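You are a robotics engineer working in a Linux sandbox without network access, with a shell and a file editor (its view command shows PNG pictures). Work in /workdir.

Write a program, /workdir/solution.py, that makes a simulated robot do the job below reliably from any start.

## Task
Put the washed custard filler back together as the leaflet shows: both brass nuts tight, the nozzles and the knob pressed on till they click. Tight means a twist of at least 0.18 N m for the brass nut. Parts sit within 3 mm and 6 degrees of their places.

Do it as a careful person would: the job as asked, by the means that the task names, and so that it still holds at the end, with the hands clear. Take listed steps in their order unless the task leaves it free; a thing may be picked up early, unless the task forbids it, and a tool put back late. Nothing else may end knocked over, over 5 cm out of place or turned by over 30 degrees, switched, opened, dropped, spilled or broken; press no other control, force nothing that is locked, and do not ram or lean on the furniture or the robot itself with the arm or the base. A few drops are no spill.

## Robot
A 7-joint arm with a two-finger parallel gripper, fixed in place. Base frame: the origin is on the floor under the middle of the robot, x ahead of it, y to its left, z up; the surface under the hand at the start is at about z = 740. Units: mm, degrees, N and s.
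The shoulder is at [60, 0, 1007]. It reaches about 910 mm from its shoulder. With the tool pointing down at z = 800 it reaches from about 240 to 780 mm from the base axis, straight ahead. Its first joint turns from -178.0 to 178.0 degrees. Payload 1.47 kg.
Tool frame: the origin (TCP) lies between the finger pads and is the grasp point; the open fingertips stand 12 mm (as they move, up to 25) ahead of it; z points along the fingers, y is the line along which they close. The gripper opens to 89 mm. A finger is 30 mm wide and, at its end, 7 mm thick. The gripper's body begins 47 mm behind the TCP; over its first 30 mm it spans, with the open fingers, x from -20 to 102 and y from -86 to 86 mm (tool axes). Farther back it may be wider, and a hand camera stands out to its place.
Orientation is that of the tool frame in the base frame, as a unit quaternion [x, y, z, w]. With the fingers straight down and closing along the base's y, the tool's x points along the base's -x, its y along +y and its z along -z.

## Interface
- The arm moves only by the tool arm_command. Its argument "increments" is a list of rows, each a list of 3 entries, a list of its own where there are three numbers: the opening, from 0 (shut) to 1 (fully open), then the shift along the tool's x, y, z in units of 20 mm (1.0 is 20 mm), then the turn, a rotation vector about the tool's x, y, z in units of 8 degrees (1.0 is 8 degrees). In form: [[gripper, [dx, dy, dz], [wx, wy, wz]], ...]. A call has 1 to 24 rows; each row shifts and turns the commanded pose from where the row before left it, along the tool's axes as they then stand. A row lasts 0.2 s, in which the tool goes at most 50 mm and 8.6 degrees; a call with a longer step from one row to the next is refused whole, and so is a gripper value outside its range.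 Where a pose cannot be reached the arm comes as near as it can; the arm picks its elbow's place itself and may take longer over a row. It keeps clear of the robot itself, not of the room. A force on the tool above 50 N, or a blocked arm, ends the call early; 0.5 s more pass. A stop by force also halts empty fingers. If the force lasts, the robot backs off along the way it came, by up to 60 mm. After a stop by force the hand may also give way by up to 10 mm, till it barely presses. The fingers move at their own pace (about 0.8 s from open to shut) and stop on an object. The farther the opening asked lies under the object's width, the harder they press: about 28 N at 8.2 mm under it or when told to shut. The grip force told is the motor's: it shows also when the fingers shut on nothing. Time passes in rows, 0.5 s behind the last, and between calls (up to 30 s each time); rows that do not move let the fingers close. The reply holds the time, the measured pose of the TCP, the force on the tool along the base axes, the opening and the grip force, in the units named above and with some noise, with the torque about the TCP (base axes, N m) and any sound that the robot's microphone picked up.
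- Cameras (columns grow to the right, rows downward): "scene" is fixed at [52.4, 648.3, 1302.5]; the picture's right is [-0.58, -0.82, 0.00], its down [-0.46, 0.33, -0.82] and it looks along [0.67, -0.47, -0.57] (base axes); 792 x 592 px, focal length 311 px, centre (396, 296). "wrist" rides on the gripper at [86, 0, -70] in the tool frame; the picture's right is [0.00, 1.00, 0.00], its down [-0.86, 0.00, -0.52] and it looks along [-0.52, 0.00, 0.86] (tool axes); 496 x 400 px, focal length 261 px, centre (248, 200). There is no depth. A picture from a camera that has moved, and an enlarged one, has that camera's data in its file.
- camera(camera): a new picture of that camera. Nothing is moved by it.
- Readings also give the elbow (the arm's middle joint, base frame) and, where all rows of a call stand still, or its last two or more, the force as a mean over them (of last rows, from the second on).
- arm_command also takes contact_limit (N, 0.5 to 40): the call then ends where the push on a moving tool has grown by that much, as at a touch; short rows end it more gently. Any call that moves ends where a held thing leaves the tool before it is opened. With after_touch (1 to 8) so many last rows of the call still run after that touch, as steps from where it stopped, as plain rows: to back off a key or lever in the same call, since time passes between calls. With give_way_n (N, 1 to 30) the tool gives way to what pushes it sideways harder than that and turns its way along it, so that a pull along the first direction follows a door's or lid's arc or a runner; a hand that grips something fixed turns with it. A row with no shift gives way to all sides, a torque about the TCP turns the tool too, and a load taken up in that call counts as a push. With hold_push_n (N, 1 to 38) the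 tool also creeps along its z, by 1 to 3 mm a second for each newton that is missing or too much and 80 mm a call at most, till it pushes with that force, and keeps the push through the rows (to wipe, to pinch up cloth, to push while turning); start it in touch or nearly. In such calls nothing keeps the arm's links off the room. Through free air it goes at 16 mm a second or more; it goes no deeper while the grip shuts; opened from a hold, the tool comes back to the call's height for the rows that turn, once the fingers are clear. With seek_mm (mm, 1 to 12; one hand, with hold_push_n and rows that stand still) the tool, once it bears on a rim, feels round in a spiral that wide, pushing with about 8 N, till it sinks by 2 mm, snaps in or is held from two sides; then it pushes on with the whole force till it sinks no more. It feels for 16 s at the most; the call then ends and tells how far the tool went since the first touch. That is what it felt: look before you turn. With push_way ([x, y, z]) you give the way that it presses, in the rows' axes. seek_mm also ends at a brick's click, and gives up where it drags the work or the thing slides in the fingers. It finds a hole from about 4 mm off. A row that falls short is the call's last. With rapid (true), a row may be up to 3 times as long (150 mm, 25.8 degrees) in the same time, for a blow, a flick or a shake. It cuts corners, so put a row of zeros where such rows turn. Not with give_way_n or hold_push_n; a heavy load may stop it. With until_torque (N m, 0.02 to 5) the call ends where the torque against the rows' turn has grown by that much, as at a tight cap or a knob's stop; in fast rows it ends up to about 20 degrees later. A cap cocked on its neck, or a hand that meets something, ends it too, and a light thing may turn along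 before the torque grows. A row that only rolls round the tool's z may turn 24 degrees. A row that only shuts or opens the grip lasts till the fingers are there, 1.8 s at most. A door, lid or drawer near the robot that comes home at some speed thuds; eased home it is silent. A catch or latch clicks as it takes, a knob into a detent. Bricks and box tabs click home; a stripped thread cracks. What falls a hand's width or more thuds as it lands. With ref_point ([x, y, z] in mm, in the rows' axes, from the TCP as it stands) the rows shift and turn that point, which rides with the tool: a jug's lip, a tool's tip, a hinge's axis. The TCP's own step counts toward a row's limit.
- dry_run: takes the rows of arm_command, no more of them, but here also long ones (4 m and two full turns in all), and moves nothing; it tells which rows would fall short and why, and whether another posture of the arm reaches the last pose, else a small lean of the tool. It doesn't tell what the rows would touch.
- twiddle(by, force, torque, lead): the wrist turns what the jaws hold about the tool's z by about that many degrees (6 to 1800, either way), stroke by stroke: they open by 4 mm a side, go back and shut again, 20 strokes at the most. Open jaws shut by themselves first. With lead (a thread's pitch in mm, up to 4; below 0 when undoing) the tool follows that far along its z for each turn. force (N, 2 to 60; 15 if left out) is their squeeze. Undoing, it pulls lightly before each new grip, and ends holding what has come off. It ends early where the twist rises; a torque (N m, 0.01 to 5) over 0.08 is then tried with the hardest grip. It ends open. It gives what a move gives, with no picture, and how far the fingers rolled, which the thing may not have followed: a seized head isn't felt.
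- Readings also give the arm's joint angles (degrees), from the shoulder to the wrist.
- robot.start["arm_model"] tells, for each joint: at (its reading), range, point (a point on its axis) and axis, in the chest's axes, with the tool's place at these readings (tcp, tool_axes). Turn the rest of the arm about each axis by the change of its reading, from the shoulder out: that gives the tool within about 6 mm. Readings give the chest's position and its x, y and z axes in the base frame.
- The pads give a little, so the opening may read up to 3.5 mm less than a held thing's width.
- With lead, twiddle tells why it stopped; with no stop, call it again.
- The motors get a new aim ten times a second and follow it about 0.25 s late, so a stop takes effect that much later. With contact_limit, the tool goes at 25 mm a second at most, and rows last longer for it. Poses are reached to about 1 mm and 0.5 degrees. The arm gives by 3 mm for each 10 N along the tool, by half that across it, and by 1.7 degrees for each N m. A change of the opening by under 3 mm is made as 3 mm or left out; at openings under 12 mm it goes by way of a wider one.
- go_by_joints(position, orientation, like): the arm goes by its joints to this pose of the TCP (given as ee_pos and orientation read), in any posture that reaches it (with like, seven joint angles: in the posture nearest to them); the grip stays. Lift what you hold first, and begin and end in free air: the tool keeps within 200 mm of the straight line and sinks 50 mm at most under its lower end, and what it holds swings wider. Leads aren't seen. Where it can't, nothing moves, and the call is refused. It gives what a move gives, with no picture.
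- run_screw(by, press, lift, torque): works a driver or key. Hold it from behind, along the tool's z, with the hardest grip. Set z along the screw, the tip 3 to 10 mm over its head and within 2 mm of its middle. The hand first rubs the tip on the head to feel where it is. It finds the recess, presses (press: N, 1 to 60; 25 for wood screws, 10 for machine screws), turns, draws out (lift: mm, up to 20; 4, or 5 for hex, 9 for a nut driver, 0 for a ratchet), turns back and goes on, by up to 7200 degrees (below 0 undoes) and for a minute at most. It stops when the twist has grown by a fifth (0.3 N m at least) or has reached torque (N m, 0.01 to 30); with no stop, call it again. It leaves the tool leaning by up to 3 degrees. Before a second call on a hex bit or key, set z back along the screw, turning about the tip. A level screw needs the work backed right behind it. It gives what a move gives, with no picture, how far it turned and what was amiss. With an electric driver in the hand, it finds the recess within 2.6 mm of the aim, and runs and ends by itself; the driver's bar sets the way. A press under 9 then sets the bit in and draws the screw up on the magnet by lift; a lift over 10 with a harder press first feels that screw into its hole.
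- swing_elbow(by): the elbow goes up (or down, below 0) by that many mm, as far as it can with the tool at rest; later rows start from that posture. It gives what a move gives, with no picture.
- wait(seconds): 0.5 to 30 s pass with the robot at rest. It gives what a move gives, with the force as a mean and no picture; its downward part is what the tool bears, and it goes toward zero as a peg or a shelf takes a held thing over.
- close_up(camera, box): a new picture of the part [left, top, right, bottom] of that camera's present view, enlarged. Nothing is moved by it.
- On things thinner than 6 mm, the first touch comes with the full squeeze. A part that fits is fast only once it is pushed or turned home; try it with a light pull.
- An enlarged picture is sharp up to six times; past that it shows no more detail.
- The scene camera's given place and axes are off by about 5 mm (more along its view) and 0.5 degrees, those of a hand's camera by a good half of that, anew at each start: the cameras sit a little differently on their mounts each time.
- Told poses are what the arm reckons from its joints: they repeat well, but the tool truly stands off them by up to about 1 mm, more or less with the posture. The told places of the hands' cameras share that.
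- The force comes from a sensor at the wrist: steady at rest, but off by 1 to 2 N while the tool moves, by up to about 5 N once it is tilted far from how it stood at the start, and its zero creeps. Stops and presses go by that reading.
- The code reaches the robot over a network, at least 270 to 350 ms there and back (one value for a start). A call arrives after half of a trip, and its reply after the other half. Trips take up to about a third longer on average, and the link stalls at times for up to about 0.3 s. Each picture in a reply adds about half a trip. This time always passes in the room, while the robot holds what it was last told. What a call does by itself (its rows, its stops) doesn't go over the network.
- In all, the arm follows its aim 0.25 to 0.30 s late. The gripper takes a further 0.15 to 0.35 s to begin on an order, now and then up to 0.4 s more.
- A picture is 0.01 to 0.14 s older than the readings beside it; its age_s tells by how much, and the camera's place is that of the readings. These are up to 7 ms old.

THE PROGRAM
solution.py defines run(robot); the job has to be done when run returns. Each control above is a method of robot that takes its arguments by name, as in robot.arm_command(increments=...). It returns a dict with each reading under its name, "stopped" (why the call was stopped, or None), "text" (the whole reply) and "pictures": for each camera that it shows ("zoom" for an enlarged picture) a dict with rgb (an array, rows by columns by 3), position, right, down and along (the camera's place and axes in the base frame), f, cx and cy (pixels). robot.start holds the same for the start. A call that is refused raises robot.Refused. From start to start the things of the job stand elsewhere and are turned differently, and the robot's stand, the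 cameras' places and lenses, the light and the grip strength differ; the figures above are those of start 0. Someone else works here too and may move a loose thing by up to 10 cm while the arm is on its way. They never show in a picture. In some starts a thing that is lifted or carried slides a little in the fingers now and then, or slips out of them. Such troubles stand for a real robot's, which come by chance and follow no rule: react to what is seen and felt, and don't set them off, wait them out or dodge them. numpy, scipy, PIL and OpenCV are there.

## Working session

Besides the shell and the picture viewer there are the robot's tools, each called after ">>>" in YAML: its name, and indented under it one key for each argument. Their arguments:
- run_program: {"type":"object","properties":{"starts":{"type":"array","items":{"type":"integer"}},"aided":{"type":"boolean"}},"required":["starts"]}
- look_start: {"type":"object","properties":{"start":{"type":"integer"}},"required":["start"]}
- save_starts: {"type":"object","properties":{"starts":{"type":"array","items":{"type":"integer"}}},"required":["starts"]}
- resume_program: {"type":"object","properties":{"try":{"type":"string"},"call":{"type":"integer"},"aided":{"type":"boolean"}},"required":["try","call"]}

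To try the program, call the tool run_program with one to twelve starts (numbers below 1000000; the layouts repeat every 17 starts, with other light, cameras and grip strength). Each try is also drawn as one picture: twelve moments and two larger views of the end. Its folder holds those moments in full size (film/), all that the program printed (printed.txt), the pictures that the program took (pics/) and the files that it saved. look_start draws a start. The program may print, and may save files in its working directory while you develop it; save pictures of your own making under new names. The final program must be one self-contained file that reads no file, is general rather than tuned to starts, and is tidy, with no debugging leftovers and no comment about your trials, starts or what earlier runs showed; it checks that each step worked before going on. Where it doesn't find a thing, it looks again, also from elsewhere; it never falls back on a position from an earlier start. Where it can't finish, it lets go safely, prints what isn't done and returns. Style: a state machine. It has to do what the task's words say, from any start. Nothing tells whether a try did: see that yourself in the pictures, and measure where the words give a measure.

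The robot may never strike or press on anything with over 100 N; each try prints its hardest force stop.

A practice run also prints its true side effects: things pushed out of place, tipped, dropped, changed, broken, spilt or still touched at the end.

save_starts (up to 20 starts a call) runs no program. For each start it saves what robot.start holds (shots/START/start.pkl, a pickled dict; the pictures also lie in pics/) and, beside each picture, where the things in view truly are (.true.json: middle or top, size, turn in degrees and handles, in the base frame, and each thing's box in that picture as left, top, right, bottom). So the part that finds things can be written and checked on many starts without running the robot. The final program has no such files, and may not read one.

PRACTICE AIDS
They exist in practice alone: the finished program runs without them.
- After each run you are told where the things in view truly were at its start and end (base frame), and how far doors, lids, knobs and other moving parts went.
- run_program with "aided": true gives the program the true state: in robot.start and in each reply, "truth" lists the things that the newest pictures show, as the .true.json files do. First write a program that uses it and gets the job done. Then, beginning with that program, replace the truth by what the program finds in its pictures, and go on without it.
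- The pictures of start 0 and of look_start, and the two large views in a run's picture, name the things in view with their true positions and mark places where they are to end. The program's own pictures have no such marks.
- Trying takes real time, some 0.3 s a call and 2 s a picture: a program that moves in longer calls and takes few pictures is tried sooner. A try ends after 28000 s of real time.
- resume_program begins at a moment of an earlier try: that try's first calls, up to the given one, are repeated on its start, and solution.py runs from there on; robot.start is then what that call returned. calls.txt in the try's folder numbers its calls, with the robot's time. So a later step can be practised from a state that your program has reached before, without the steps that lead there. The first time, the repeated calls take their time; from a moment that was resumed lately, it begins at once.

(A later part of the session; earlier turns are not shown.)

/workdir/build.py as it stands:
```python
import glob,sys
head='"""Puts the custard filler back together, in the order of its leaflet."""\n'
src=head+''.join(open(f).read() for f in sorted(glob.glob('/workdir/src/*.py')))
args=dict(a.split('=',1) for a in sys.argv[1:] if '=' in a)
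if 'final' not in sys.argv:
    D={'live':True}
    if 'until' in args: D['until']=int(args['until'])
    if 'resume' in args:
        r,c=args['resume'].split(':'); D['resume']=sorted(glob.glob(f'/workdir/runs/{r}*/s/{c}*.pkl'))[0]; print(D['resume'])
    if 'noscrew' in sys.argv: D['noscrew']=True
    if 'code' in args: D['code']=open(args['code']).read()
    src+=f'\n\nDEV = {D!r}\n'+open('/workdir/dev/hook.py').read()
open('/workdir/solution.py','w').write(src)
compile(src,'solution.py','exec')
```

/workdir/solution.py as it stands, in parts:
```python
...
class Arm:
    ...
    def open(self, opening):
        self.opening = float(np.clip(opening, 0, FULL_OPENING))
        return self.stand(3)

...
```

```bash
cd /workdir && cat src/10_geometry.py src/30_parts.py; ls runs/013*; cat runs/013*23*/printed.txt | tail -20
```

```text
import copy

import cv2
import numpy as np
from scipy.spatial import cKDTree
from scipy.spatial.transform import Rotation

TABLE = 740.0
SHOULDER = np.array([60.0, 0.0, 1007.0])
EYE = np.array([86.0, 0.0, -70.0])
FULL_OPENING = 88.9
LONGEST_STRETCH = 636.0
UP = np.array([0.0, 0.0, 1.0])


# ---------------------------------------------------------------- poses (4 x 4, mm and degrees)

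def shift(x=0.0, y=0.0, z=0.0):
    pose = np.eye(4)
    pose[:3, 3] = x, y, z
    return pose


def turn(x=0.0, y=0.0, z=0.0):
    pose = np.eye(4)
    pose[:3, :3] = cv2.Rodrigues(np.radians([x, y, z]))[0]
    return pose


def inverse(pose):
    out = np.eye(4)
    out[:3, :3] = pose[:3, :3].T
    out[:3, 3] = -pose[:3, 3] @ pose[:3, :3]
    return out


def carry(pose, points):
    return np.asarray(points, float) @ pose[:3, :3].T + pose[:3, 3]


def rotvec(pose):
    return Rotation.from_matrix(pose[:3, :3]).as_rotvec(degrees=True)


def length(v):
    return np.linalg.norm(v, axis=-1)


def unit(v):
    v = np.asarray(v, float)
    return v / (length(v)[..., None] + 1e-12)


def wrap(angle, period=360.0):
    return (angle + period / 2) % period - period / 2


def heading(v):
    return float(np.degrees(np.arctan2(v[1], v[0])))


def angle_between(a, b):
    return float(np.degrees(np.arccos(np.clip(unit(a) @ unit(b), -1, 1))))


def swing(a, b):
    """The shortest turn that takes direction a to direction b."""
    return turn(*unit(np.cross(a, b)) * angle_between(a, b))


def about(point, rotation):
    return shift(*point) @ rotation @ shift(*-np.asarray(point, float))


def blend(a, b, share):
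    return shift(*share * (b - a)[:3, 3]) @ a @ turn(*share * rotvec(inverse(a) @ b))


def to_polar(pose):
    """A tool pose as bearing, radius, height, lean (two numbers) and roll, seen from the shoulder."""
    offset = pose[:3, 3] - SHOULDER
    local = turn(z=-heading(offset)) @ pose
    lean = swing(-UP, local[:3, 2])
    roll = heading((inverse(lean) @ local)[:3, 0])
    return np.array([heading(offset), length(offset[:2]), pose[2, 3], *rotvec(lean)[:2], roll])


def from_polar(polar):
    bearing, radius, height, lean_x, lean_y, roll = polar
    return (shift(*SHOULDER[:2]) @ turn(z=bearing) @ shift(radius, 0, height)
            @ turn(lean_x, lean_y) @ turn(z=roll) @ turn(x=180))


# ---------------------------------------------------------------- the hand

def fingertip(opening):
    """How far the fingertips stand ahead of the TCP; the linkage swings them forward as it shuts."""
    return np.sqrt(55.0 ** 2 - (opening / 2 - 8.94) ** 2) - 29.74


def rod(radius, z0, z1, chamfer=0.0):
    top = [(radius, z1 - chamfer), (radius - chamfer, z1)] if chamfer else [(radius, z1)]
    return [(0, z0), (radius, z0), *top, (0, z1)]


def pebble(radius, z0, z1, fillet):
    return np.vstack([[(0, z0)], arc(fillet, radius - fillet, z0 + fillet, -90, 0, 5),
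                      arc(fillet, radius - fillet, z1 - fillet, 0, 90, 5), [(0, z1)]])


def block(x0, x1, y0, y1, z0, z1, spacing=8.0):
    return Prism(rectangle(x0, x1, y0, y1), z0, z1, spacing=spacing)


def side_view(outline, half_width):
    """A prism from an outline in the y-z plane."""
    return Moved(Prism(outline, -half_width, half_width, spacing=8), turn(z=90) @ turn(x=90))


FINGER = Shape(block(-15, 15, 0, 7, -22, 0, 4), block(-16, 16, 0, 13, -45, -18, 5),
               side_view([(0, -45), (5, -53), (24, -68), (33, -61), (18, -40)], 17))
KNUCKLE = Shape(side_view([(-6, -6), (44, 4), (51, 13), (41, 45), (30, 45)], 9))
PALM = Shape(block(-20, 20, -46, 46, -80, -47), block(-29, 29, -52, 52, -115, -80),
             block(-38, 38, -48, 48, -150, -115), block(-60, -30, -20, 20, -150, -92),
             block(72, 114, -17, 17, -100, -62), block(38, 72, -10, 10, -140, -95),
             Turned(rod(48, -220, -150), spacing=12), Turned(rod(55, -300, -220), spacing=12))


def fingers(tool, opening):
    return [(FINGER, tool @ turn(z=side) @ shift(0, opening / 2, fingertip(opening))) for side in (0, 180)]


def knuckles(tool, opening):
    angle = 40.2 - np.degrees(np.arcsin((opening / 2 - 8.94) / 55))
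    return [(KNUCKLE, tool @ turn(z=side) @ shift(0, 35, -91) @ turn(x=angle)) for side in (0, 180)]


class Grip:
    """A way to hold a part: `tool` is the tool's pose in the part's frame.

    The pads pinch at the origin of `frame`, closing along its y, and reach `depth` mm past it along its z.
    The hand may `lean` in the pads' plane, or `cant` out of it if the part rolls round to meet them.
    Unless it `carries`, the grip only serves to shift a part on the table."""

    def __init__(self, frame, width, depth, lean=0.0, cant=0.0, cost=0.0, gape=14.0, carries=True):
        past = (depth - 15 * abs(np.sin(np.radians(lean)))) / np.cos(np.radians(lean))
        offset = turn(y=lean) @ shift(z=past - fingertip(width))
        self.tool, self.hold = frame @ turn(x=cant) @ offset, inverse(frame @ offset)
        self.pinch, self.carries, self.lift = frame[:3, 3], carries, 40.0 if carries else 6.0
        self.width, self.opening, self.cost = width, width + gape, cost + abs(lean) / 20 + abs(cant) / 4


def grips(height, width, depth, yaws, leans=(0,), radius=0.0, **options):
    """Grips from above, at `radius` from the part's axis, with the camera on either side."""
    return [Grip(turn(z=yaw) @ shift(0, radius, height) @ turn(z=side) @ turn(x=180), width, depth, lean, **options)
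            for yaw in yaws for side in ((0, 180) if radius else (0,)) for lean in leans]


def side_grips(height, width, depth, spins, leans=(0,), rolls=(0, 180), **options):
    """Grips on a part that lies on its side; at a roll of 90 the pads close along its axis."""
    return [Grip(turn(z=spin) @ shift(z=height) @ turn(y=90) @ turn(z=roll), width, depth, lean, **options)
            for spin in spins for roll in rolls for lean in leans]


# ---------------------------------------------------------------- the things on the table

class Kind:
    """A sort of thing: its shape and colour, the poses in which it can lie, and how it may be held.

    It looks the same after every `period` degrees about its z; 0 means that it is round."""

    def __init__(self, name, shape, colour, period, holds=(), rests=(np.eye(4),), count=1):
        self.name, self.shape, self.colour, self.period = name, shape, colour, period
        self.grips, self.count = list(holds), count
        self.rests = [shift(z=-carry(rest, shape.edges[:, 0])[:, 2].min()) @ rest for rest in rests]
        self.rests = [shift(*-carry(rest, shape.middle)[:2]) @ rest for rest in self.rests]
        self.spins = [turn(z=angle) for angle in np.arange(0, 360, period or 15)]

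    def yaws(self, pose, step):
        """The turns about the vertical that make the thing look different from how it lies."""
        return np.arange(0, (self.period or 1) if abs(pose[2, 2]) > 0.99 else 360, step)


def pump_plate(thickness, *holes):
    return Prism(rectangle(-73, 73, -29, 29, 8), 0, thickness, [arc(4.6, 58), arc(4.6, -58), *holes])


def pump_chamber(radius):
    waist = np.degrees(np.arccos(17 / radius))
    return np.vstack([arc(radius, 17, 0, waist - 180, 180 - waist, 40)[:-1],
                      arc(radius, -17, 0, waist, 360 - waist, 40)[:-1]])


def lobes():
    return arc(1, steps=120) * (16 + 4.5 * np.cos(4 * np.radians(np.arange(0, 360, 3))))[:, None]


ALL_ROUND = range(0, 360, 15)
FLATS = range(0, 360, 45)
LEANS = (0, 12, -12, 22, -22, 32, -32, 42, -42)

TABLE_TOP = Kind("table", Shape(Turned(rod(2, 0, 1), core=(498, 273), spacing=8)), "wood", 180)
LEAFLET = Kind("leaflet", Shape(block(-212, 212, -6, 6, 0, 8, 4)), "light", 180)
LEAFLET_BOARD = Shape(side_view([(-12, 0), (190, 0), (190, 280), (150, 280)], 215))
WALL = Shape(block(-600, 600, 275, 335, 0, 800, 200))
SUPPORT = Shape(block(-90, 90, -55, 55, -15, 5))
STAND = Kind("hopper stand", Shape(Turned([(0, 0), (40, 0), (40, 5), (22, 5), (22, 19), (18, 19), (18, 5), (0, 5)])),
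             "grey", 0)
BASE = Kind("filler base", Shape(
    Turned(pebble(3, 5, 80, 3), (0, 30), (82, 62), 3), block(-72, 28, 50, 86, 78, 80.1, 1.5),
    Turned(rod(4, 80, 138, 1), (-58, 0)), Turned(rod(4, 80, 138, 1), (58, 0)), Turned(rod(3, 80, 91, 0.6), (55, 68)),
    Prism(arc(6.2, -17, 0, 45, 405, 4), 80, 106), Prism(arc(6.2, 17, 0, steps=4), 80, 106),
    Prism(rectangle(-62, 62, -105, -35), 11, 17, [rectangle(-57, 57, -102, -42)], 4),
    block(-61, 61, -104, -35, 5, 11, 30), block(-40, 40, 0, 60, 0, 5, 30)), "light", 360)

KNOB = Kind("dose knob", Shape(Turned(pebble(15, 0, 18, 1.2), spacing=1)), "red", 0,
            grips(10, 30, 7, ALL_ROUND, LEANS[:5]))
TRAY = Kind("drip tray", Shape(Turned(np.vstack([[(0, 0)], arc(2.5, 4.5, 2.5, -90, 0, 5), arc(1, 6, 19, 0, 180, 9),
                                                 arc(2, 3, 4.4, 0, -90, 5), [(0, 2.4)]]), core=(48, 21))), "dark", 180,
            grips(14, 3, 6, (0, 180), LEANS[:3], radius=26.5, gape=17))
WEAR_PLATE = Kind("wear plate", Shape(pump_plate(6, arc(7, 17), arc(7, -17))), "light", 180,
                  grips(3, 58, 3.5, (0, 180)) + grips(3, 58, 2, (0, 180), LEANS[:3], cost=1))
ROTOR = Kind("lobe rotor", Shape(Prism(lobes(), 0, 22, [rectangle(-5, 5, -5, 5)], 1.2)), "light", 90,
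             grips(14, 32, 8, (45, 135, 225, 315), LEANS[:5]), count=2)
HOUSING = Kind("pump housing", Shape(pump_plate(24, pump_chamber(22.2)), *[
    Moved(Turned(rod(5, 0, 13, 1), spacing=1), shift(x, -29, 12) @ turn(x=90)) for x in (-30, 30)]), "blue", 360,
    grips(14, 58, 9, (0, 180), LEANS[:5]))
GASKET = Kind("pump gasket", Shape(pump_plate(4, pump_chamber(22.2))), "red", 180,
              grips(2, 58, 4, (0, 180)) + grips(2, 58, 1.2, (0, 180), LEANS[:3], cost=1))
COVER = Kind("pump cover", Shape(pump_plate(8, arc(12)),
                                 Turned([(17, 7), (22, 7), (22, 24), (18.5, 24), (17, 22.5)])), "dark", 180,
             grips(16, 44, 6.5, ALL_ROUND, LEANS[:5]))
NUT = Kind("brass nut", Shape(Prism(arc(12.9, steps=12), 0, 14, [arc(4.7, steps=12)], 1)), "brass", 30,
           grips(8, 25, 5.5, range(15, 360, 30), LEANS[:5]), count=2)
NOZZLE = Kind("filling nozzle", Shape(Prism(arc(9.55, 0, 0, 22.5, 382.5, 8), 0, 17.7, [arc(5.4, steps=16)], 1.2),
                                      Turned([(0, 17.7), (8.8, 17.7), (4, 28.5), (2.9, 72), (0, 72)], spacing=1.2)),
              "light", 45,
              side_grips(18, 17.6, 6.5, FLATS, (0, 5, -5, 15, -15))
              + [grip for cant, depth in ((12, 4.5), (-12, 4.5), (18, 2.6), (-18, 2.6))
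                 for grip in side_grips(18, 17.6, depth, FLATS, (5, -5), cant=cant, gape=10)]
              + side_grips(48, 7.5, 5, FLATS, (5, -5), cost=5, gape=10, carries=False)
              + side_grips(36, 72, 1.2, FLATS, rolls=(90, 270), cost=6, gape=10, carries=False),
              rests=[turn(x=96)], count=2)
HOPPER = Kind("hopper", Shape(Turned([(13, 0), (16, 0), (16, 20), (52, 50), (52, 120), (49, 120), (49, 51.5),
                                      (13, 21.5)])), "steel", 0,
              grips(108, 3, 12, ALL_ROUND, LEANS, radius=50, gape=19)
              + side_grips(2, 32, 9, ALL_ROUND, cost=6, carries=False),
              rests=[np.eye(4), turn(x=90)])
FOLLOWER = Kind("follower plate", Shape(Turned([(0, 0), (47.5, 0), (47.5, 5), (4.6, 5), (4.6, 43), (0, 43)]),
                                        Turned(pebble(11, 42, 58, 2))), "blue", 0,
                grips(50, 22, 12, ALL_ROUND, LEANS))
LID = Kind("hopper lid", Shape(Turned([(0, 0), (47.5, 0), (47.5, 6), (54, 6), (54, 10), (7, 10), (7, 19), (0, 19)]),
                               Turned(pebble(13, 18, 34, 3))), "dark", 0,
           grips(26, 26, 11, ALL_ROUND, LEANS))
PARTS = (HOUSING, GASKET, FOLLOWER, WEAR_PLATE, LID, COVER, TRAY, KNOB, HOPPER, ROTOR, NUT, NOZZLE)


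class Step:
    """A part's seat in the frame of the thing that takes it.

    The part meets that thing `lead_in` mm before it is home; the last `firm` mm have to be pressed or screwed."""

    def __init__(self, kind, host, seat, lead_in, firm=0):
        self.kind, self.host, self.seat, self.lead_in, self.firm = kind, host, seat, lead_in, firm


STEPS = (
    Step(KNOB, BASE, shift(55, 68, 80.5), 10, 1),
    Step(TRAY, BASE, shift(0, -72, 11), 6),
    Step(WEAR_PLATE, BASE, shift(z=80), 58),
    Step(ROTOR, BASE, shift(-17, 0, 86), 20),
    Step(ROTOR, BASE, shift(17, 0, 86) @ turn(z=45), 20),
    Step(HOUSING, BASE, shift(z=86), 52),
    Step(GASKET, BASE, shift(z=110), 28),
    Step(COVER, BASE, shift(z=114), 24),
    Step(NUT, BASE, shift(-58, 0, 122), 16, 7),
    Step(NUT, BASE, shift(58, 0, 122), 16, 7),
    Step(NOZZLE, HOUSING, shift(-30, -29, 12) @ turn(x=90), 13, 5),
    Step(NOZZLE, HOUSING, shift(30, -29, 12) @ turn(x=90), 13, 5),
    Step(HOPPER, COVER, shift(z=8), 16),
    Step(FOLLOWER, HOPPER, shift(z=50.5), 70),
    Step(LID, HOPPER, shift(z=114), 6),
)


runs/013_start23:
film
film.png
fits.pkl
log.txt
pics
printed.txt
s
solution.py

runs/013_start25:
film
film.png
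fits.pkl
log.txt
pics
printed.txt
s
solution.py

runs/013_start26:
film
film.png
fits.pkl
log.txt
pics
printed.txt
s
solution.py

runs/013_start32:
film
film.png
fits.pkl
log.txt
pics
printed.txt
s
solution.py
    ~~~^^^^^^^^^^^^^^^^^^^^^^^^^^^^^^^^^^^^^^^^^^^^^^^^^^^^^^^^^^^^^^^^^^^^^^^^^^^^^^^^^^^^^^^^^^^^^^^^^^^^^^^^^^^^^^^^^^^^^^^^^^^^^^^^^^^^^^^^^^^^^^^^^^^^^^^^^^^^^^^^^^^^^^^^^^^^^^
  File "solution.py", line 1617, in log
    print(*a, file=_LOG)
    ~~~~~^^^^^^^^^^^^^^^
TypeError: print() got an unexpected keyword argument 'file'

During handling of the above exception, another exception occurred:

Traceback (most recent call last):
  File "solution.py", line 1719, in run
    log(_tb.format_exc()); print(_tb.format_exc()[-600:])
    ~~~^^^^^^^^^^^^^^^^^^
  File "solution.py", line 1617, in log
    print(*a, file=_LOG)
    ~~~~~^^^^^^^^^^^^^^^
TypeError: print() got an unexpected keyword argument 'file'
```

```bash
cd /workdir && python3 build.py noscrew && mkdir -p /tmp/sm && cd /tmp/sm && cat > t.py <<'E'
import runpy,pickle
class R:
    class Refused(Exception): pass
    start=pickle.load(open('/workdir/shots/0/start.pkl','rb'))
    def arm_command(s,**k): raise R.Refused('no')
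runpy.run_path('/workdir/solution.py')['run'](R())
E
python3 t.py | tail -8; tail -5 log.txt
```

```text
dose knob, recover: no
dose knob, recover: no
dose knob, recover: no
dose knob, recover: no
dose knob, recover: no
dose knob, recover: no
Not done: dose knob, drip tray, wear plate, lobe rotor, lobe rotor, pump housing, pump gasket, pump cover, brass nut, brass nut, filling nozzle, filling nozzle, hopper, follower plate, hopper lid
left 15 t 0 real 0 cpu 1
== recover step 0 dose knob call 0 t0 real 0 cpu 1 
!! dose knob, recover: no
== give_up step 0 dose knob call 0 t0 real 0 cpu 1 
!! Not done: dose knob, drip tray, wear plate, lobe rotor, lobe rotor, pump housing, pump gasket, pump cover, brass nut, brass nut, filling nozzle, filling nozzle, hopper, follower plate, hopper lid
!! left 15 t 0 real 0 cpu 1
```

>>> run_program:
  starts: [23,25,26,32]

```text
start 23: the program ran to its end; ended at 36 s after 24 calls; force stops 0; side effects: none; picture: runs/014_start23/film.png
truly, at the start (base frame, mm): custard filler base middle [473.0, 276.0, 809.0], turned 134.0 degrees; wear plate middle [138.0, 484.0, 756.0], turned -46.0 degrees; pump gasket middle [203.0, 546.0, 755.0], turned -46.0 degrees; pump cover middle [197.0, 678.0, 759.0], turned -48.0 degrees; pump housing middle [362.0, 458.0, 752.0], turned -65.0 degrees; lobe rotor middle [246.0, 372.0, 751.0], turned 70.0 degrees; lobe rotor middle [309.0, 326.0, 751.0], turned 76.0 degrees; hopper middle [777.0, 307.0, 800.0], turned 52.0 degrees; follower plate middle [650.0, 395.0, 769.0], turned -135.0 degrees; hopper lid middle [703.0, -60.0, 757.0], turned 120.0 degrees; drip tray middle [582.0, 21.0, 750.0], turned 31.0 degrees; brass nut middle [320.0, 225.0, 747.0], turned 11.0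 degrees; filling nozzle middle [502.0, 132.0, 747.0], turned -26.0 degrees; brass nut middle [187.0, 348.0, 747.0], turned -141.0 degrees; filling nozzle middle [576.0, 112.0, 747.0], turned -49.0 degrees; dose knob middle [362.0, 164.0, 749.0], turned -138.0 degrees
truly, at the end (base frame, mm): custard filler base middle [473.0, 276.0, 809.0], turned 134.0 degrees; wear plate middle [138.0, 484.0, 756.0], turned -46.0 degrees; pump gasket middle [203.0, 546.0, 755.0], turned -46.0 degrees; pump cover middle [197.0, 678.0, 759.0], turned -48.0 degrees; pump housing middle [362.0, 458.0, 752.0], turned -65.0 degrees; lobe rotor middle [246.0, 372.0, 751.0], turned 70.0 degrees; lobe rotor middle [309.0, 326.0, 751.0], turned 76.0 degrees; hopper middle [777.0, 307.0, 800.0], turned 52.0 degrees; follower plate middle [650.0, 395.0, 769.0], turned -135.0 degrees; hopper lid middle [703.0, -60.0, 757.0], turned 120.0 degrees; drip tray middle [582.0, 21.0, 750.0], turned 31.0 degrees; brass nut middle [320.0, 225.0, 747.0], turned 11.0 degrees; filling nozzle middle [502.0, 132.0, 747.0], turned -26.0 degrees; brass nut middle [187.0, 348.0, 747.0], turned -141.0 degrees; filling nozzle middle [576.0, 112.0, 747.0], turned -49.0 degrees; dose knob middle [362.0, 164.0, 749.0], turned -138.0 degrees
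se = Mosaic(views, np.eye(4), (1100, 1100), 8).search(TABLE_TOP)[0][1]
           ~~~~~~~~~~~~~~~~~~~~~~~~~~~~~~~~~~~~~~~~~~~~~~~~^^^^^^^^^^^
  File "solution.py", line 779, in search
    maps = self.maps(floor + template.level, kind.colour)
  File "solution.py", line 756, in maps
    total += weight * np.stack([*grain(sample(tone, pixels), 7.0), sample(view.colour(colour), pixels)])
                                                                          ~~~~~~~~~~~^^^^^^^^
  File "solution.py", line 544, in colour
    return self.colours[name]
           ~~~~~~~~~~~~^^^^^^
KeyError: 'wood'

left 15 t 35.1 real 72 cpu 1

start 25: the program ran to its end; ended at 34 s after 24 calls; force stops 0; side effects: none; picture: runs/014_start25/film.png
truly, at the start (base frame, mm): custard filler base middle [409.0, 350.0, 809.0], turned 141.0 degrees; wear plate middle [49.0, 527.0, 756.0], turned -39.0 degrees; pump gasket middle [105.0, 597.0, 755.0], turned -39.0 degrees; pump cover middle [162.0, 667.0, 765.0], turned -39.0 degrees; pump housing middle [293.0, 528.0, 752.0], turned -59.0 degrees; lobe rotor middle [248.0, 391.0, 751.0], turned 110.0 degrees; lobe rotor middle [174.0, 477.0, 751.0], turned -17.0 degrees; hopper middle [745.0, 339.0, 791.0], turned 114.0 degrees; follower plate middle [770.0, 164.0, 769.0], turned 13.0 degrees; hopper lid middle [584.0, 22.0, 757.0], turned 133.0 degrees; drip tray middle [502.0, 101.0, 750.0], turned 55.0 degrees; brass nut middle [340.0, 203.0, 747.0], turned -45.0 degrees; filling nozzle middle [419.0, 170.0, 747.0], turned -32.0 degrees; brass nut middle [228.0, 309.0, 747.0], turned -63.0 degrees; filling nozzle middle [473.0, 159.0, 747.0], turned -45.0 degrees; dose knob middle [574.0, 440.0, 749.0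], turned 66.0 degrees
truly, at the end (base frame, mm): custard filler base middle [409.0, 350.0, 809.0], turned 141.0 degrees; wear plate middle [49.0, 527.0, 756.0], turned -39.0 degrees; pump gasket middle [105.0, 597.0, 755.0], turned -39.0 degrees; pump cover middle [162.0, 667.0, 765.0], turned -39.0 degrees; pump housing middle [293.0, 528.0, 752.0], turned -59.0 degrees; lobe rotor middle [248.0, 391.0, 751.0], turned 110.0 degrees; lobe rotor middle [174.0, 477.0, 751.0], turned -17.0 degrees; hopper middle [745.0, 339.0, 791.0], turned 114.0 degrees; follower plate middle [770.0, 164.0, 769.0], turned 13.0 degrees; hopper lid middle [584.0, 22.0, 757.0], turned 133.0 degrees; drip tray middle [502.0, 101.0, 750.0], turned 55.0 degrees; brass nut middle [340.0, 203.0, 747.0], turned -45.0 degrees; filling nozzle middle [419.0, 170.0, 747.0], turned -32.0 degrees; brass nut middle [228.0, 309.0, 747.0], turned -63.0 degrees; filling nozzle middle [473.0, 159.0, 747.0], turned -45.0 degrees; dose knob middle [574.0, 440.0, 749.0], turned 66.0 degrees
se = Mosaic(views, np.eye(4), (1100, 1100), 8).search(TABLE_TOP)[0][1]
           ~~~~~~~~~~~~~~~~~~~~~~~~~~~~~~~~~~~~~~~~~~~~~~~~^^^^^^^^^^^
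  File "solution.py", line 779, in search
    maps = self.maps(floor + template.level, kind.colour)
  File "solution.py", line 756, in maps
    total += weight * np.stack([*grain(sample(tone, pixels), 7.0), sample(view.colour(colour), pixels)])
                                                                          ~~~~~~~~~~~^^^^^^^^
  File "solution.py", line 544, in colour
    return self.colours[name]
           ~~~~~~~~~~~~^^^^^^
KeyError: 'wood'

left 15 t 33.3 real 69 cpu 1

start 26: the program ran to its end; ended at 35 s after 24 calls; force stops 0; side effects: none; picture: runs/014_start26/film.png
truly, at the start (base frame, mm): custard filler base middle [458.0, 340.0, 809.0], turned -48.0 degrees; wear plate middle [82.0, 494.0, 756.0], turned -45.0 degrees; pump gasket middle [145.0, 558.0, 755.0], turned -45.0 degrees; pump cover middle [209.0, 621.0, 765.0], turned -45.0 degrees; pump housing middle [333.0, 483.0, 752.0], turned -41.0 degrees; lobe rotor middle [392.0, 534.0, 751.0], turned -45.0 degrees; lobe rotor middle [302.0, 373.0, 751.0], turned -113.0 degrees; hopper middle [666.0, 105.0, 792.0], turned 10.0 degrees; follower plate middle [771.0, 109.0, 769.0], turned 32.0 degrees; hopper lid middle [647.0, -24.0, 757.0], turned -140.0 degrees; drip tray middle [555.0, 52.0, 750.0], turned 43.0 degrees; brass nut middle [225.0, 320.0, 747.0], turned -162.0 degrees; filling nozzle middle [467.0, 138.0, 747.0], turned -43.0 degrees; brass nut middle [309.0, 285.0, 747.0], turned -106.0 degrees; filling nozzle middle [508.0, 100.0, 747.0], turned -53.0 degrees; dose knob middle [325.0, 219.0, 749.0], turned 18.0 degrees
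truly, at the end (base frame, mm): custard filler base middle [458.0, 340.0, 809.0], turned -48.0 degrees; wear plate middle [82.0, 494.0, 756.0], turned -45.0 degrees; pump gasket middle [145.0, 558.0, 755.0], turned -45.0 degrees; pump cover middle [209.0, 621.0, 765.0], turned -45.0 degrees; pump housing middle [333.0, 483.0, 752.0], turned -41.0 degrees; lobe rotor middle [392.0, 534.0, 751.0], turned -45.0 degrees; lobe rotor middle [302.0, 373.0, 751.0], turned -113.0 degrees; hopper middle [666.0, 105.0, 792.0], turned 10.0 degrees; follower plate middle [771.0, 109.0, 769.0], turned 32.0 degrees; hopper lid middle [647.0, -24.0, 757.0], turned -140.0 degrees; drip tray middle [555.0, 52.0, 750.0], turned 43.0 degrees; brass nut middle [225.0, 320.0, 747.0], turned -162.0 degrees; filling nozzle middle [467.0, 138.0, 747.0], turned -43.0 degrees; brass nut middle [309.0, 285.0, 747.0], turned -106.0 degrees; filling nozzle middle [508.0, 100.0, 747.0], turned -53.0 degrees; dose knob middle [325.0, 219.0, 749.0], turned 18.0 degrees
se = Mosaic(views, np.eye(4), (1100, 1100), 8).search(TABLE_TOP)[0][1]
           ~~~~~~~~~~~~~~~~~~~~~~~~~~~~~~~~~~~~~~~~~~~~~~~~^^^^^^^^^^^
  File "solution.py", line 779, in search
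    maps = self.maps(floor + template.level, kind.colour)
  File "solution.py", line 756, in maps
    total += weight * np.stack([*grain(sample(tone, pixels), 7.0), sample(view.colour(colour), pixels)])
                                                                          ~~~~~~~~~~~^^^^^^^^
  File "solution.py", line 544, in colour
    return self.colours[name]
           ~~~~~~~~~~~~^^^^^^
KeyError: 'wood'

left 15 t 34.6 real 73 cpu 1

start 32: the program ran to its end; ended at 34 s after 24 calls; force stops 0; side effects: none; picture: runs/014_start32/film.png
truly, at the start (base frame, mm): custard filler base middle [403.0, 303.0, 809.0], turned -43.0 degrees; wear plate middle [65.0, 490.0, 756.0], turned -46.0 degrees; pump gasket middle [130.0, 552.0, 755.0], turned -46.0 degrees; pump cover middle [195.0, 614.0, 765.0], turned -46.0 degrees; pump housing middle [296.0, 465.0, 752.0], turned -47.0 degrees; lobe rotor middle [260.0, 207.0, 751.0], turned -151.0 degrees; lobe rotor middle [213.0, 279.0, 751.0], turned 174.0 degrees; hopper middle [685.0, 310.0, 800.0], turned 133.0 degrees; follower plate middle [780.0, 90.0, 769.0], turned 108.0 degrees; hopper lid middle [616.0, -66.0, 757.0], turned -8.0 degrees; drip tray middle [528.0, 65.0, 750.0], turned 50.0 degrees; brass nut middle [157.0, 317.0, 747.0], turned 73.0 degrees; filling nozzle middle [450.0, 146.0, 747.0], turned -49.0 degrees; brass nut middle [193.0, 389.0, 747.0], turned 149.0 degrees; filling nozzle middle [446.0, 67.0, 747.0], turned -45.0 degrees; dose knob middle [254.0, 342.0, 749.0], turned -110.0 degrees
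truly, at the end (base frame, mm): custard filler base middle [403.0, 303.0, 809.0], turned -43.0 degrees; wear plate middle [65.0, 490.0, 756.0], turned -46.0 degrees; pump gasket middle [130.0, 552.0, 755.0], turned -46.0 degrees; pump cover middle [195.0, 614.0, 765.0], turned -46.0 degrees; pump housing middle [296.0, 465.0, 752.0], turned -47.0 degrees; lobe rotor middle [260.0, 207.0, 751.0], turned -151.0 degrees; lobe rotor middle [213.0, 279.0, 751.0], turned 174.0 degrees; hopper middle [685.0, 310.0, 800.0], turned 133.0 degrees; follower plate middle [780.0, 90.0, 769.0], turned 108.0 degrees; hopper lid middle [616.0, -66.0, 757.0], turned -8.0 degrees; drip tray middle [528.0, 65.0, 750.0], turned 50.0 degrees; brass nut middle [157.0, 317.0, 747.0], turned 73.0 degrees; filling nozzle middle [450.0, 146.0, 747.0], turned -49.0 degrees; brass nut middle [193.0, 389.0, 747.0], turned 149.0 degrees; filling nozzle middle [446.0, 67.0, 747.0], turned -45.0 degrees; dose knob middle [254.0, 342.0, 749.0], turned -110.0 degrees
se = Mosaic(views, np.eye(4), (1100, 1100), 8).search(TABLE_TOP)[0][1]
           ~~~~~~~~~~~~~~~~~~~~~~~~~~~~~~~~~~~~~~~~~~~~~~~~^^^^^^^^^^^
  File "solution.py", line 779, in search
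    maps = self.maps(floor + template.level, kind.colour)
  File "solution.py", line 756, in maps
    total += weight * np.stack([*grain(sample(tone, pixels), 7.0), sample(view.colour(colour), pixels)])
                                                                          ~~~~~~~~~~~^^^^^^^^
  File "solution.py", line 544, in colour
    return self.colours[name]
           ~~~~~~~~~~~~^^^^^^
KeyError: 'wood'

left 15 t 33.0 real 68 cpu 1
```

```bash
cd /workdir && cat src/40_fit.py src/50_search.py; grep -n "wood" -r dev/src_012 | head
```

```text
# ---------------------------------------------------------------- pictures and model fitting

class View:
    """One picture with its camera pose and the things that block it, as (shape, pose) pairs."""

    def __init__(self, picture, correction=np.eye(4), screens=()):
        self.told = shift(*picture["position"])
        axes = np.column_stack([picture["right"], picture["down"], picture["along"]])
        self.told[:3, :3] = Rotation.from_matrix(axes).as_matrix()
        self.pose = self.told @ correction
        self.focal = float(picture["f"])
        self.centre = np.array([picture["cx"], picture["cy"]], float) - 0.5
        self.rgb = np.asarray(picture["rgb"], np.float32)
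        self.size = np.array(self.rgb.shape[1::-1])
        self.tone = 16 * np.sqrt(cv2.GaussianBlur(self.rgb, (0, 0), 0.8) + 12)
        self.screens = list(screens)
        self.colours = {}

    @property
    def eye(self):
        return self.pose[:3, 3]

    def depth(self, points):
        return (points - self.eye) @ self.pose[:3, 2]

    def project(self, points):
        local = carry(inverse(self.pose), points)
        return self.centre + self.focal * local[..., :2] / np.maximum(local[..., 2:], 1.0)

    def project_shifted(self, points, offsets):
        """The pixels of the points, one row for each offset."""
        local = np.float32(carry(inverse(self.pose), points)) + np.float32(offsets @ self.pose[:3, :3])[:, None]
        return np.float32(self.centre) + local[..., :2] * (self.focal / np.maximum(local[..., 2:], 1))

    def on_level(self, pixels, height):
        rays = with_z((pixels - self.centre) / self.focal, 1) @ self.pose[:3, :3].T
        return self.eye + rays * (height - self.eye[2]) / np.minimum(rays[:, 2:], -1e-3)

    def contains(self, pixels, border=3):
        return np.all((pixels > border) & (pixels < self.size - 1 - border), axis=-1)

    def sees(self, points, others=()):
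        free = self.contains(self.project(points)) & (self.depth(points) > 20)
        for blockers, margin in ((self.screens, 2.0), (others, 0.6)):
            for shape, pose in blockers:
                back = inverse(pose)
                free[free] = ~shape.hides(carry(back, points[free]), carry(back, self.eye), margin)
        return free

    def open_area(self, others=()):
        """1 where the picture is not blocked by the hand or by one of the other things, else 0."""
        area = np.ones(self.rgb.shape[:2], np.float32)
        area[int(max(0, self.centre[1] + 0.68 * self.focal)):] = 0
        for shape, pose in [*self.screens, *others]:
            for solid in shape.solids:
                points = carry(pose, solid.edges[::3, 0])
                pixels = self.project(points[self.depth(points) > 20])
                if len(pixels):
                    cv2.fillConvexPoly(area, cv2.convexHull(pixels.astype(np.int32)), 0)
        return cv2.erode(area, np.ones((5, 5)), borderValue=0)

    def colour(self, name):
        """How well each pixel shows a colour (0 to 1), judged against the wood of the table."""
        if name not in self.colours:
            red, green, blue = np.moveaxis(np.log(cv2.GaussianBlur(self.rgb, (0, 0), 0.7) + 8), 2, 0)
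            tint = np.stack([green, red - green, blue - green], axis=-1)
            woody = (red - blue > 0.5) & (np.abs(red - green - 0.33) < 0.13) & (red > 4.25)
            wood = np.median(tint[woody], axis=0) if woody.mean() > 0.03 else (4.9, 0.27, -0.47)
            light, warm, cool = np.moveaxis(tint - np.float32(wood), 2, 0)
            grey = ramp(cool - warm, 0.25, 0.45) * ramp(cool - warm, 1.2, 1.0)
            steel = np.maximum(ramp(warm, -0.04, -0.14), ramp(light, -0.5, -0.9))
            pale_brass = ramp(light, 0.1, 0.3) * ramp(warm, -0.08, -0.16) * ramp(cool, 0.35, 0.2)
            self.colours = {"steel": steel, "grey": grey,
                            "light": grey * ramp(light, -0.25, 0.1), "dark": grey * ramp(light, -0.1, -0.35),
                            "red": ramp(warm, 0.35, 0.55) * ramp(cool, -0.25, -0.05),
                            "blue": ramp(cool - warm, 0.95, 1.2),
                            "brass": np.maximum(ramp(cool, -0.12, -0.3), pale_brass)}
        return self.colours[name]


def ramp(values, zero, one):
    return np.clip((values - zero) / (one - zero), 0, 1)


def sample(image, pixels):
    return cv2.remap(image, pixels.astype(np.float32), None, cv2.INTER_LINEAR, borderMode=cv2.BORDER_REPLICATE)


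class Trace:
    """The contours of a shape in one view, and the picture's edges that lie across them."""

    def __init__(self, view, shape, pose, others=(), whole=False):
        edges, silhouette = shape.contours(carry(inverse(pose), view.eye))
        seen = np.ones(len(edges), bool) if whole else view.sees(carry(pose, edges[:, 0]), others)
        self.view, self.edges, self.silhouette = view, edges[seen], silhouette[seen]
        self.share = seen.mean() if len(seen) else 0.0

    def place(self, pose):
        self.points = carry(pose, self.edges[:, 0])
        self.pixels = self.view.project(self.points)
        self.along = unit(self.view.project(carry(pose, self.edges[:, 0] + 0.1 * self.edges[:, 1])) - self.pixels)
        self.across = self.along[:, ::-1] * (1, -1)
        self.scale = self.view.focal / self.view.depth(self.points)

    def scan(self, pose, reach):
        """Find the edges within `reach` mm on either side of each contour point."""
        self.place(pose)
        half = int(np.clip(reach * np.median(self.scale), 3, 45)) + 2
        steps = np.arange(-half, half + 1.0)
        line = self.pixels[:, None] + steps[:, None] * self.across[:, None]
        left, middle, right = (sample(self.view.tone, line + k * self.along[:, None]) for k in (-1.5, 0, 1.5))
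        mean = (left + middle + right) / 3
        slope = length(mean[:, 2:] - mean[:, :-2]) / 2
        slant = length(right - left)[:, 2:-2] / 3
        a, b, c = slope[:, :-2], slope[:, 1:-1], slope[:, 2:]
        peak = (b >= a) & (b > c)
        self.offsets = steps[2:-2] + np.where(peak, (a - c) / np.minimum(2 * (a - 2 * b + c), -1e-6), 0)
        self.strength = peak * b ** 2 / (b ** 2 + 4.0 ** 2 + 4 * slant ** 2)
        self.merit = self.strength * (b / (b + 20))

    def match(self, pose, tolerance):
        """The offset (pixels) from each contour point to its best edge, and the weight of that match."""
        moved = np.sum((self.view.project(carry(pose, self.edges[:, 0])) - self.pixels) * self.across, axis=1)
        gaps = self.offsets - moved[:, None]
        closeness = np.exp(-0.5 * (gaps / np.maximum(tolerance * self.scale, 0.8)[:, None]) ** 2)
        best = np.arange(len(gaps)), np.argmax(self.merit * closeness, axis=1)
        return gaps[best], self.strength[best] * closeness[best]

    def jacobian(self, pivot):
        """Pixels across the contour for each mm of shift and each degree of turn about the pivot."""
        slope = np.sum(self.across * (self.pixels - self.view.centre), axis=1) / self.view.focal
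        push = with_z(self.across, -slope) @ self.view.pose[:3, :3].T * self.scale[:, None]
        return np.hstack([push, np.radians(np.cross(self.points - pivot, push))])


class Fit:
    """A shape's pose drawn onto the edges in some views.

    `spread` is how far the guess may be off: three shifts and three turns along the axes of `frame`.
    `score` is the share of the visible contours that found an edge."""

    def __init__(self, views, shape, guess, spread, reach=5.0, others=(), frame=np.eye(4)):
        self.pose, self.score, self.traces = guess, 0.0, []
        axes = np.kron(np.eye(2), frame[:3, :3])
        prior = axes @ np.diag(np.asarray(spread, float) ** -2) @ axes.T
        for tolerance in [t for t in (8, 5, 3, 2, 1.2, 0.7, 0.4, 0.25) if t <= 0.6 * reach]:
            if not self.traces or tolerance in (3, 0.7):
                traces = [Trace(view, shape, self.pose, others) for view in views]
                self.traces = [t for t in traces if len(t.edges) >= 12]
                if not self.traces:
                    return
            for trace in self.traces:
                trace.scan(self.pose, 2.5 * tolerance)
            for _ in range(5):
                self.improve(shape, guess, prior, tolerance)
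        self.score = float(np.mean(np.concatenate([t.match(self.pose, 0.4)[1] for t in self.traces])))

    def improve(self, shape, guess, prior, tolerance):
        pivot = carry(self.pose, shape.middle)
        strayed = np.append(pivot - carry(guess, shape.middle), rotvec(self.pose @ inverse(guess)))
        matrix, vector = prior.copy(), -prior @ strayed
        for trace in self.traces:
            gaps, weights = trace.match(self.pose, tolerance)
            rows = trace.jacobian(pivot)
            weights = weights / (2 * np.maximum(tolerance * trace.scale, 0.8)) ** 2
            matrix += rows.T @ (rows * weights[:, None])
            vector += rows.T @ (gaps * weights)
        step = np.linalg.solve(matrix, vector)
        self.pose = shift(*step[:3]) @ about(pivot, turn(*step[3:])) @ self.pose


def calibrate(views, shape, pose):
    """The hand camera's true place on its mount, from views of one upright thing at several rolls."""
    correction = np.eye(4)
    prior = np.diag(np.array([50, 50, 0.01, 0.01, 0.01, 20, 4, 4, 4, 0.4, 0.4, 0.4]) ** -2.0)
    matches = []
    for view in views:
        fit = Fit([view], shape, pose, (5, 5, 5, 0.5, 0.5, 3), reach=9)
        for trace in fit.traces:
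            trace.scan(fit.pose, 1.0)
            gaps, weights = trace.match(fit.pose, 0.3)
            matches.append((trace, trace.pixels + gaps[:, None] * trace.across, weights))
    for _ in range(4):
        matrix = prior.copy()
        vector = -prior @ np.concatenate([np.zeros(6), correction[:3, 3], rotvec(correction)])
        for trace, found, weights in matches:
            trace.place(pose)
            camera = -trace.jacobian(trace.view.eye) @ np.kron(np.eye(2), trace.view.pose[:3, :3])
            rows = np.hstack([trace.jacobian(pose[:3, 3]), camera])
            matrix += rows.T @ (rows * weights[:, None]) / 25
            vector += rows.T @ (np.sum((found - trace.pixels) * trace.across, axis=1) * weights) / 25
        step = np.linalg.solve(matrix, vector)
        pose = shift(*step[:3]) @ about(pose[:3, 3], turn(*step[3:6])) @ pose
        correction = correction @ shift(*step[6:9]) @ turn(*step[9:])
        for view in views:
            view.pose = view.told @ correction
    return correction, pose

# ---------------------------------------------------------------- finding things

def grain(tone, noise, blur=0.1):
    """The direction of the edges in an image as doubled angles, of length near 1 where they stand out."""
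    dx, dy = (cv2.Sobel(tone, cv2.CV_32F, *order) / 8 for order in ((1, 0), (0, 1)))
    xx, xy, yy = (cv2.GaussianBlur(np.einsum("ijk,ijk->ij", a, b), (0, 0), blur)
                  for a, b in ((dx, dx), (dx, dy), (dy, dy)))
    return np.stack([xx - yy, 2 * xy]) / (xx + yy + noise ** 2)


def peaks(scores, keep, apart):
    """The rows and the columns of the highest scores that lie so many cells apart."""
    scores, found = scores.copy(), []
    for _ in range(keep):
        row, column = np.unravel_index(scores.argmax(), scores.shape)
        scores[max(0, row - apart):row + apart, max(0, column - apart):column + apart] = -np.inf
        found.append((row, column))
    return tuple(np.transpose(found))


def lattice(reach, step):
    """Level offsets within a circle."""
    axis = np.arange(-(reach // step), reach // step + 1) * step
    offsets = np.stack(np.meshgrid(axis, axis, [0.0]), axis=-1).reshape(-1, 3)
    return offsets[length(offsets) <= reach]


def rummage(views, kind, poses, offsets, others=()):
    """Try each pose at each offset. Gives (score, pose) for each pose's best offset, with the best first."""
    scores = np.zeros((len(poses), len(offsets)))
    for view in views:
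        field = np.dstack([*grain(view.tone, 4.0, 1.0), view.colour(kind.colour)]) * view.open_area(others)[..., None]
        for score, pose in zip(scores, poses):
            trace = Trace(view, kind.shape, pose, whole=True)
            trace.edges = trace.edges[::max(1, len(trace.edges) // 60)]
            trace.place(pose)
            u, v = trace.across.T
            edges = sample(field, view.project_shifted(trace.points, offsets))
            inner = carry(pose, trace.edges[::3, 0] - 1.2 * (trace.edges[::3, 2] + trace.edges[::3, 3]))
            score += np.mean(edges[..., 0] * (u * u - v * v) + edges[..., 1] * 2 * u * v, axis=1)
            score += 0.3 * sample(field, view.project_shifted(inner, offsets))[..., 2].mean(axis=1)
    found = [(score.max() / len(views), shift(*offsets[score.argmax()]) @ pose) for score, pose in zip(scores, poses)]
    return sorted(found, key=lambda hit: -hit[0])


class Template:
    """What a resting thing shows from above at the level that has most of its outline."""

    def __init__(self, kind, rest, cell):
        edges, _ = kind.shape.contours(carry(inverse(rest), 3000 * UP))
        points = carry(rest, edges[:, 0])
        heights = np.unique(np.round(points[:, 2]))
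        crowd = [np.sum(np.abs(points[:, 2] - h) < 3) * (1 + h / 100) for h in heights]
        self.level = heights[np.argmax(crowd)]
        near = np.abs(points[:, 2] - self.level) < 8
        self.points, self.cell = points[near, :2], cell
        tangents = edges[near, 1] @ rest[:3, :3].T
        self.normals = np.arctan2(tangents[:, 1], tangents[:, 0]) + np.pi / 2
        self.half = int(length(self.points).max() / cell) + 5
        axis = np.arange(-self.half, self.half + 1) * cell
        grid = np.stack(np.meshgrid(axis, axis, self.level + np.array([-18, -4, -0.5])), axis=-1)
        inside = (kind.shape.distance(carry(inverse(rest), grid)).min(axis=2) < 0).astype(np.float32)
        around = cv2.dilate(inside, cv2.getStructuringElement(cv2.MORPH_ELLIPSE, (7, 7))) - inside
        self.area = inside / inside.sum() - around / around.sum()

    def kernels(self, yaw):
        spin = cv2.getRotationMatrix2D((self.half, self.half), -yaw, 1)
        columns, rows = np.round(self.points @ spin[:, :2].T / self.cell).astype(int).T + self.half
        kernels = np.zeros((3, *self.area.shape), np.float32)
        for kernel, wave in zip(kernels, (np.cos, np.sin)):
            np.add.at(kernel, (rows, columns), wave(2 * (self.normals + np.radians(yaw))) / len(rows))
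        kernels[2] = cv2.warpAffine(self.area, spin, self.area.shape)
        return kernels


class Mosaic:
    """Views merged into bird's-eye maps of edge direction and colour, in which outlines are searched."""

    def __init__(self, views, frame, half_sizes, cell=2.0, blockers=()):
        self.views, self.frame, self.cell, self.half_sizes = views, frame, cell, np.array(half_sizes)
        x, y = np.meshgrid(*(np.arange(-half, half + 1, cell) for half in half_sizes))
        self.grid = carry(frame, np.stack([x, y, 0 * x], axis=-1))
        self.areas = [view.open_area(blockers) for view in views]
        self.tones = [cv2.GaussianBlur(v.tone, (0, 0), 0.3 * cell * v.focal / (v.eye[2] - TABLE)) for v in views]

    def maps(self, height, colour):
        points = self.grid * (1, 1, 0) + height * UP
        total, weights = np.zeros((3, *points.shape[:2]), np.float32), 1e-6
        for view, area, tone in zip(self.views, self.areas, self.tones):
            pixels = view.project(points).astype(np.float32)
            weight = (sample(area, pixels) > 0.99) * ((view.eye[2] - height) / length(points - view.eye)) ** 6
            total += weight * np.stack([*grain(sample(tone, pixels), 7.0), sample(view.colour(colour), pixels)])
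            weights = weights + weight
        return (total / weights).astype(np.float32)

    def vacant(self, bodies):
        """1 outside the footprints of the bodies."""
        mask = np.ones(self.grid.shape[:2], np.uint8)
        for shape, pose in bodies:
            cells = (carry(inverse(self.frame) @ pose, shape.skin)[:, :2] + self.half_sizes) / self.cell
            cv2.fillConvexPoly(mask, cv2.convexHull(cells.astype(np.int32)), 0)
        return cv2.erode(mask, np.ones((5, 5)))

    def patches(self, kind, floor):
        """The places that show most of a kind's colour."""
        colour = self.maps(floor, kind.colour)[2]
        blurred = cv2.GaussianBlur(colour, (0, 0), kind.shape.radius / 3 / self.cell, borderType=cv2.BORDER_CONSTANT)
        return self.grid[peaks(blurred, 7, int((50 + kind.shape.radius / 2) / self.cell))]

    def search(self, kind, floor=TABLE, taken=(), yaws=None, keep=4):
        """The likeliest poses of a kind of thing lying at a height, as (score, pose) with the best first."""
        found = []
        for rest in kind.rests:
            template = Template(kind, rest, self.cell)
            maps = self.maps(floor + template.level, kind.colour)
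            best, best_yaw = np.full(maps.shape[1:], -1, np.float32), np.zeros(maps.shape[1:])
            for yaw in yaws or kind.yaws(rest, min(10, np.degrees(2.0 / template.half))):
                score = sum(cv2.filter2D(m, -1, k, borderType=cv2.BORDER_CONSTANT)
                            for m, k in zip(maps, template.kernels(yaw))) / 2
                best_yaw[score > best] = yaw
                best = np.maximum(best, score)
            best *= self.vacant(taken)
            for row, column in zip(*peaks(best, keep, 8)):
                yaw = heading(self.frame[:3, 0]) + best_yaw[row, column]
                found.append((float(best[row, column]), shift(*self.grid[row, column, :2], floor) @ turn(z=yaw) @ rest))
        return sorted(found, key=lambda hit: -hit[0])


dev/src_012/40_fit.py:59:        """How well each pixel shows a colour (0 to 1), judged against the wood of the table."""
dev/src_012/40_fit.py:63:            woody = (red - blue > 0.5) & (np.abs(red - green - 0.33) < 0.13) & (red > 4.25)
dev/src_012/40_fit.py:64:            wood = np.median(tint[woody], axis=0) if woody.mean() > 0.03 else (4.9, 0.27, -0.47)
dev/src_012/40_fit.py:65:            light, warm, cool = np.moveaxis(tint - np.float32(wood), 2, 0)
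dev/src_012/40_fit.py:69:            self.colours = {"wood": 1 - other, "other": other, "grey": grey,
dev/src_012/30_parts.py:100:TABLE_TOP = Kind("table", Shape(Turned(rod(2, 0, 1), core=(498, 273), spacing=8)), "wood", 180)
```

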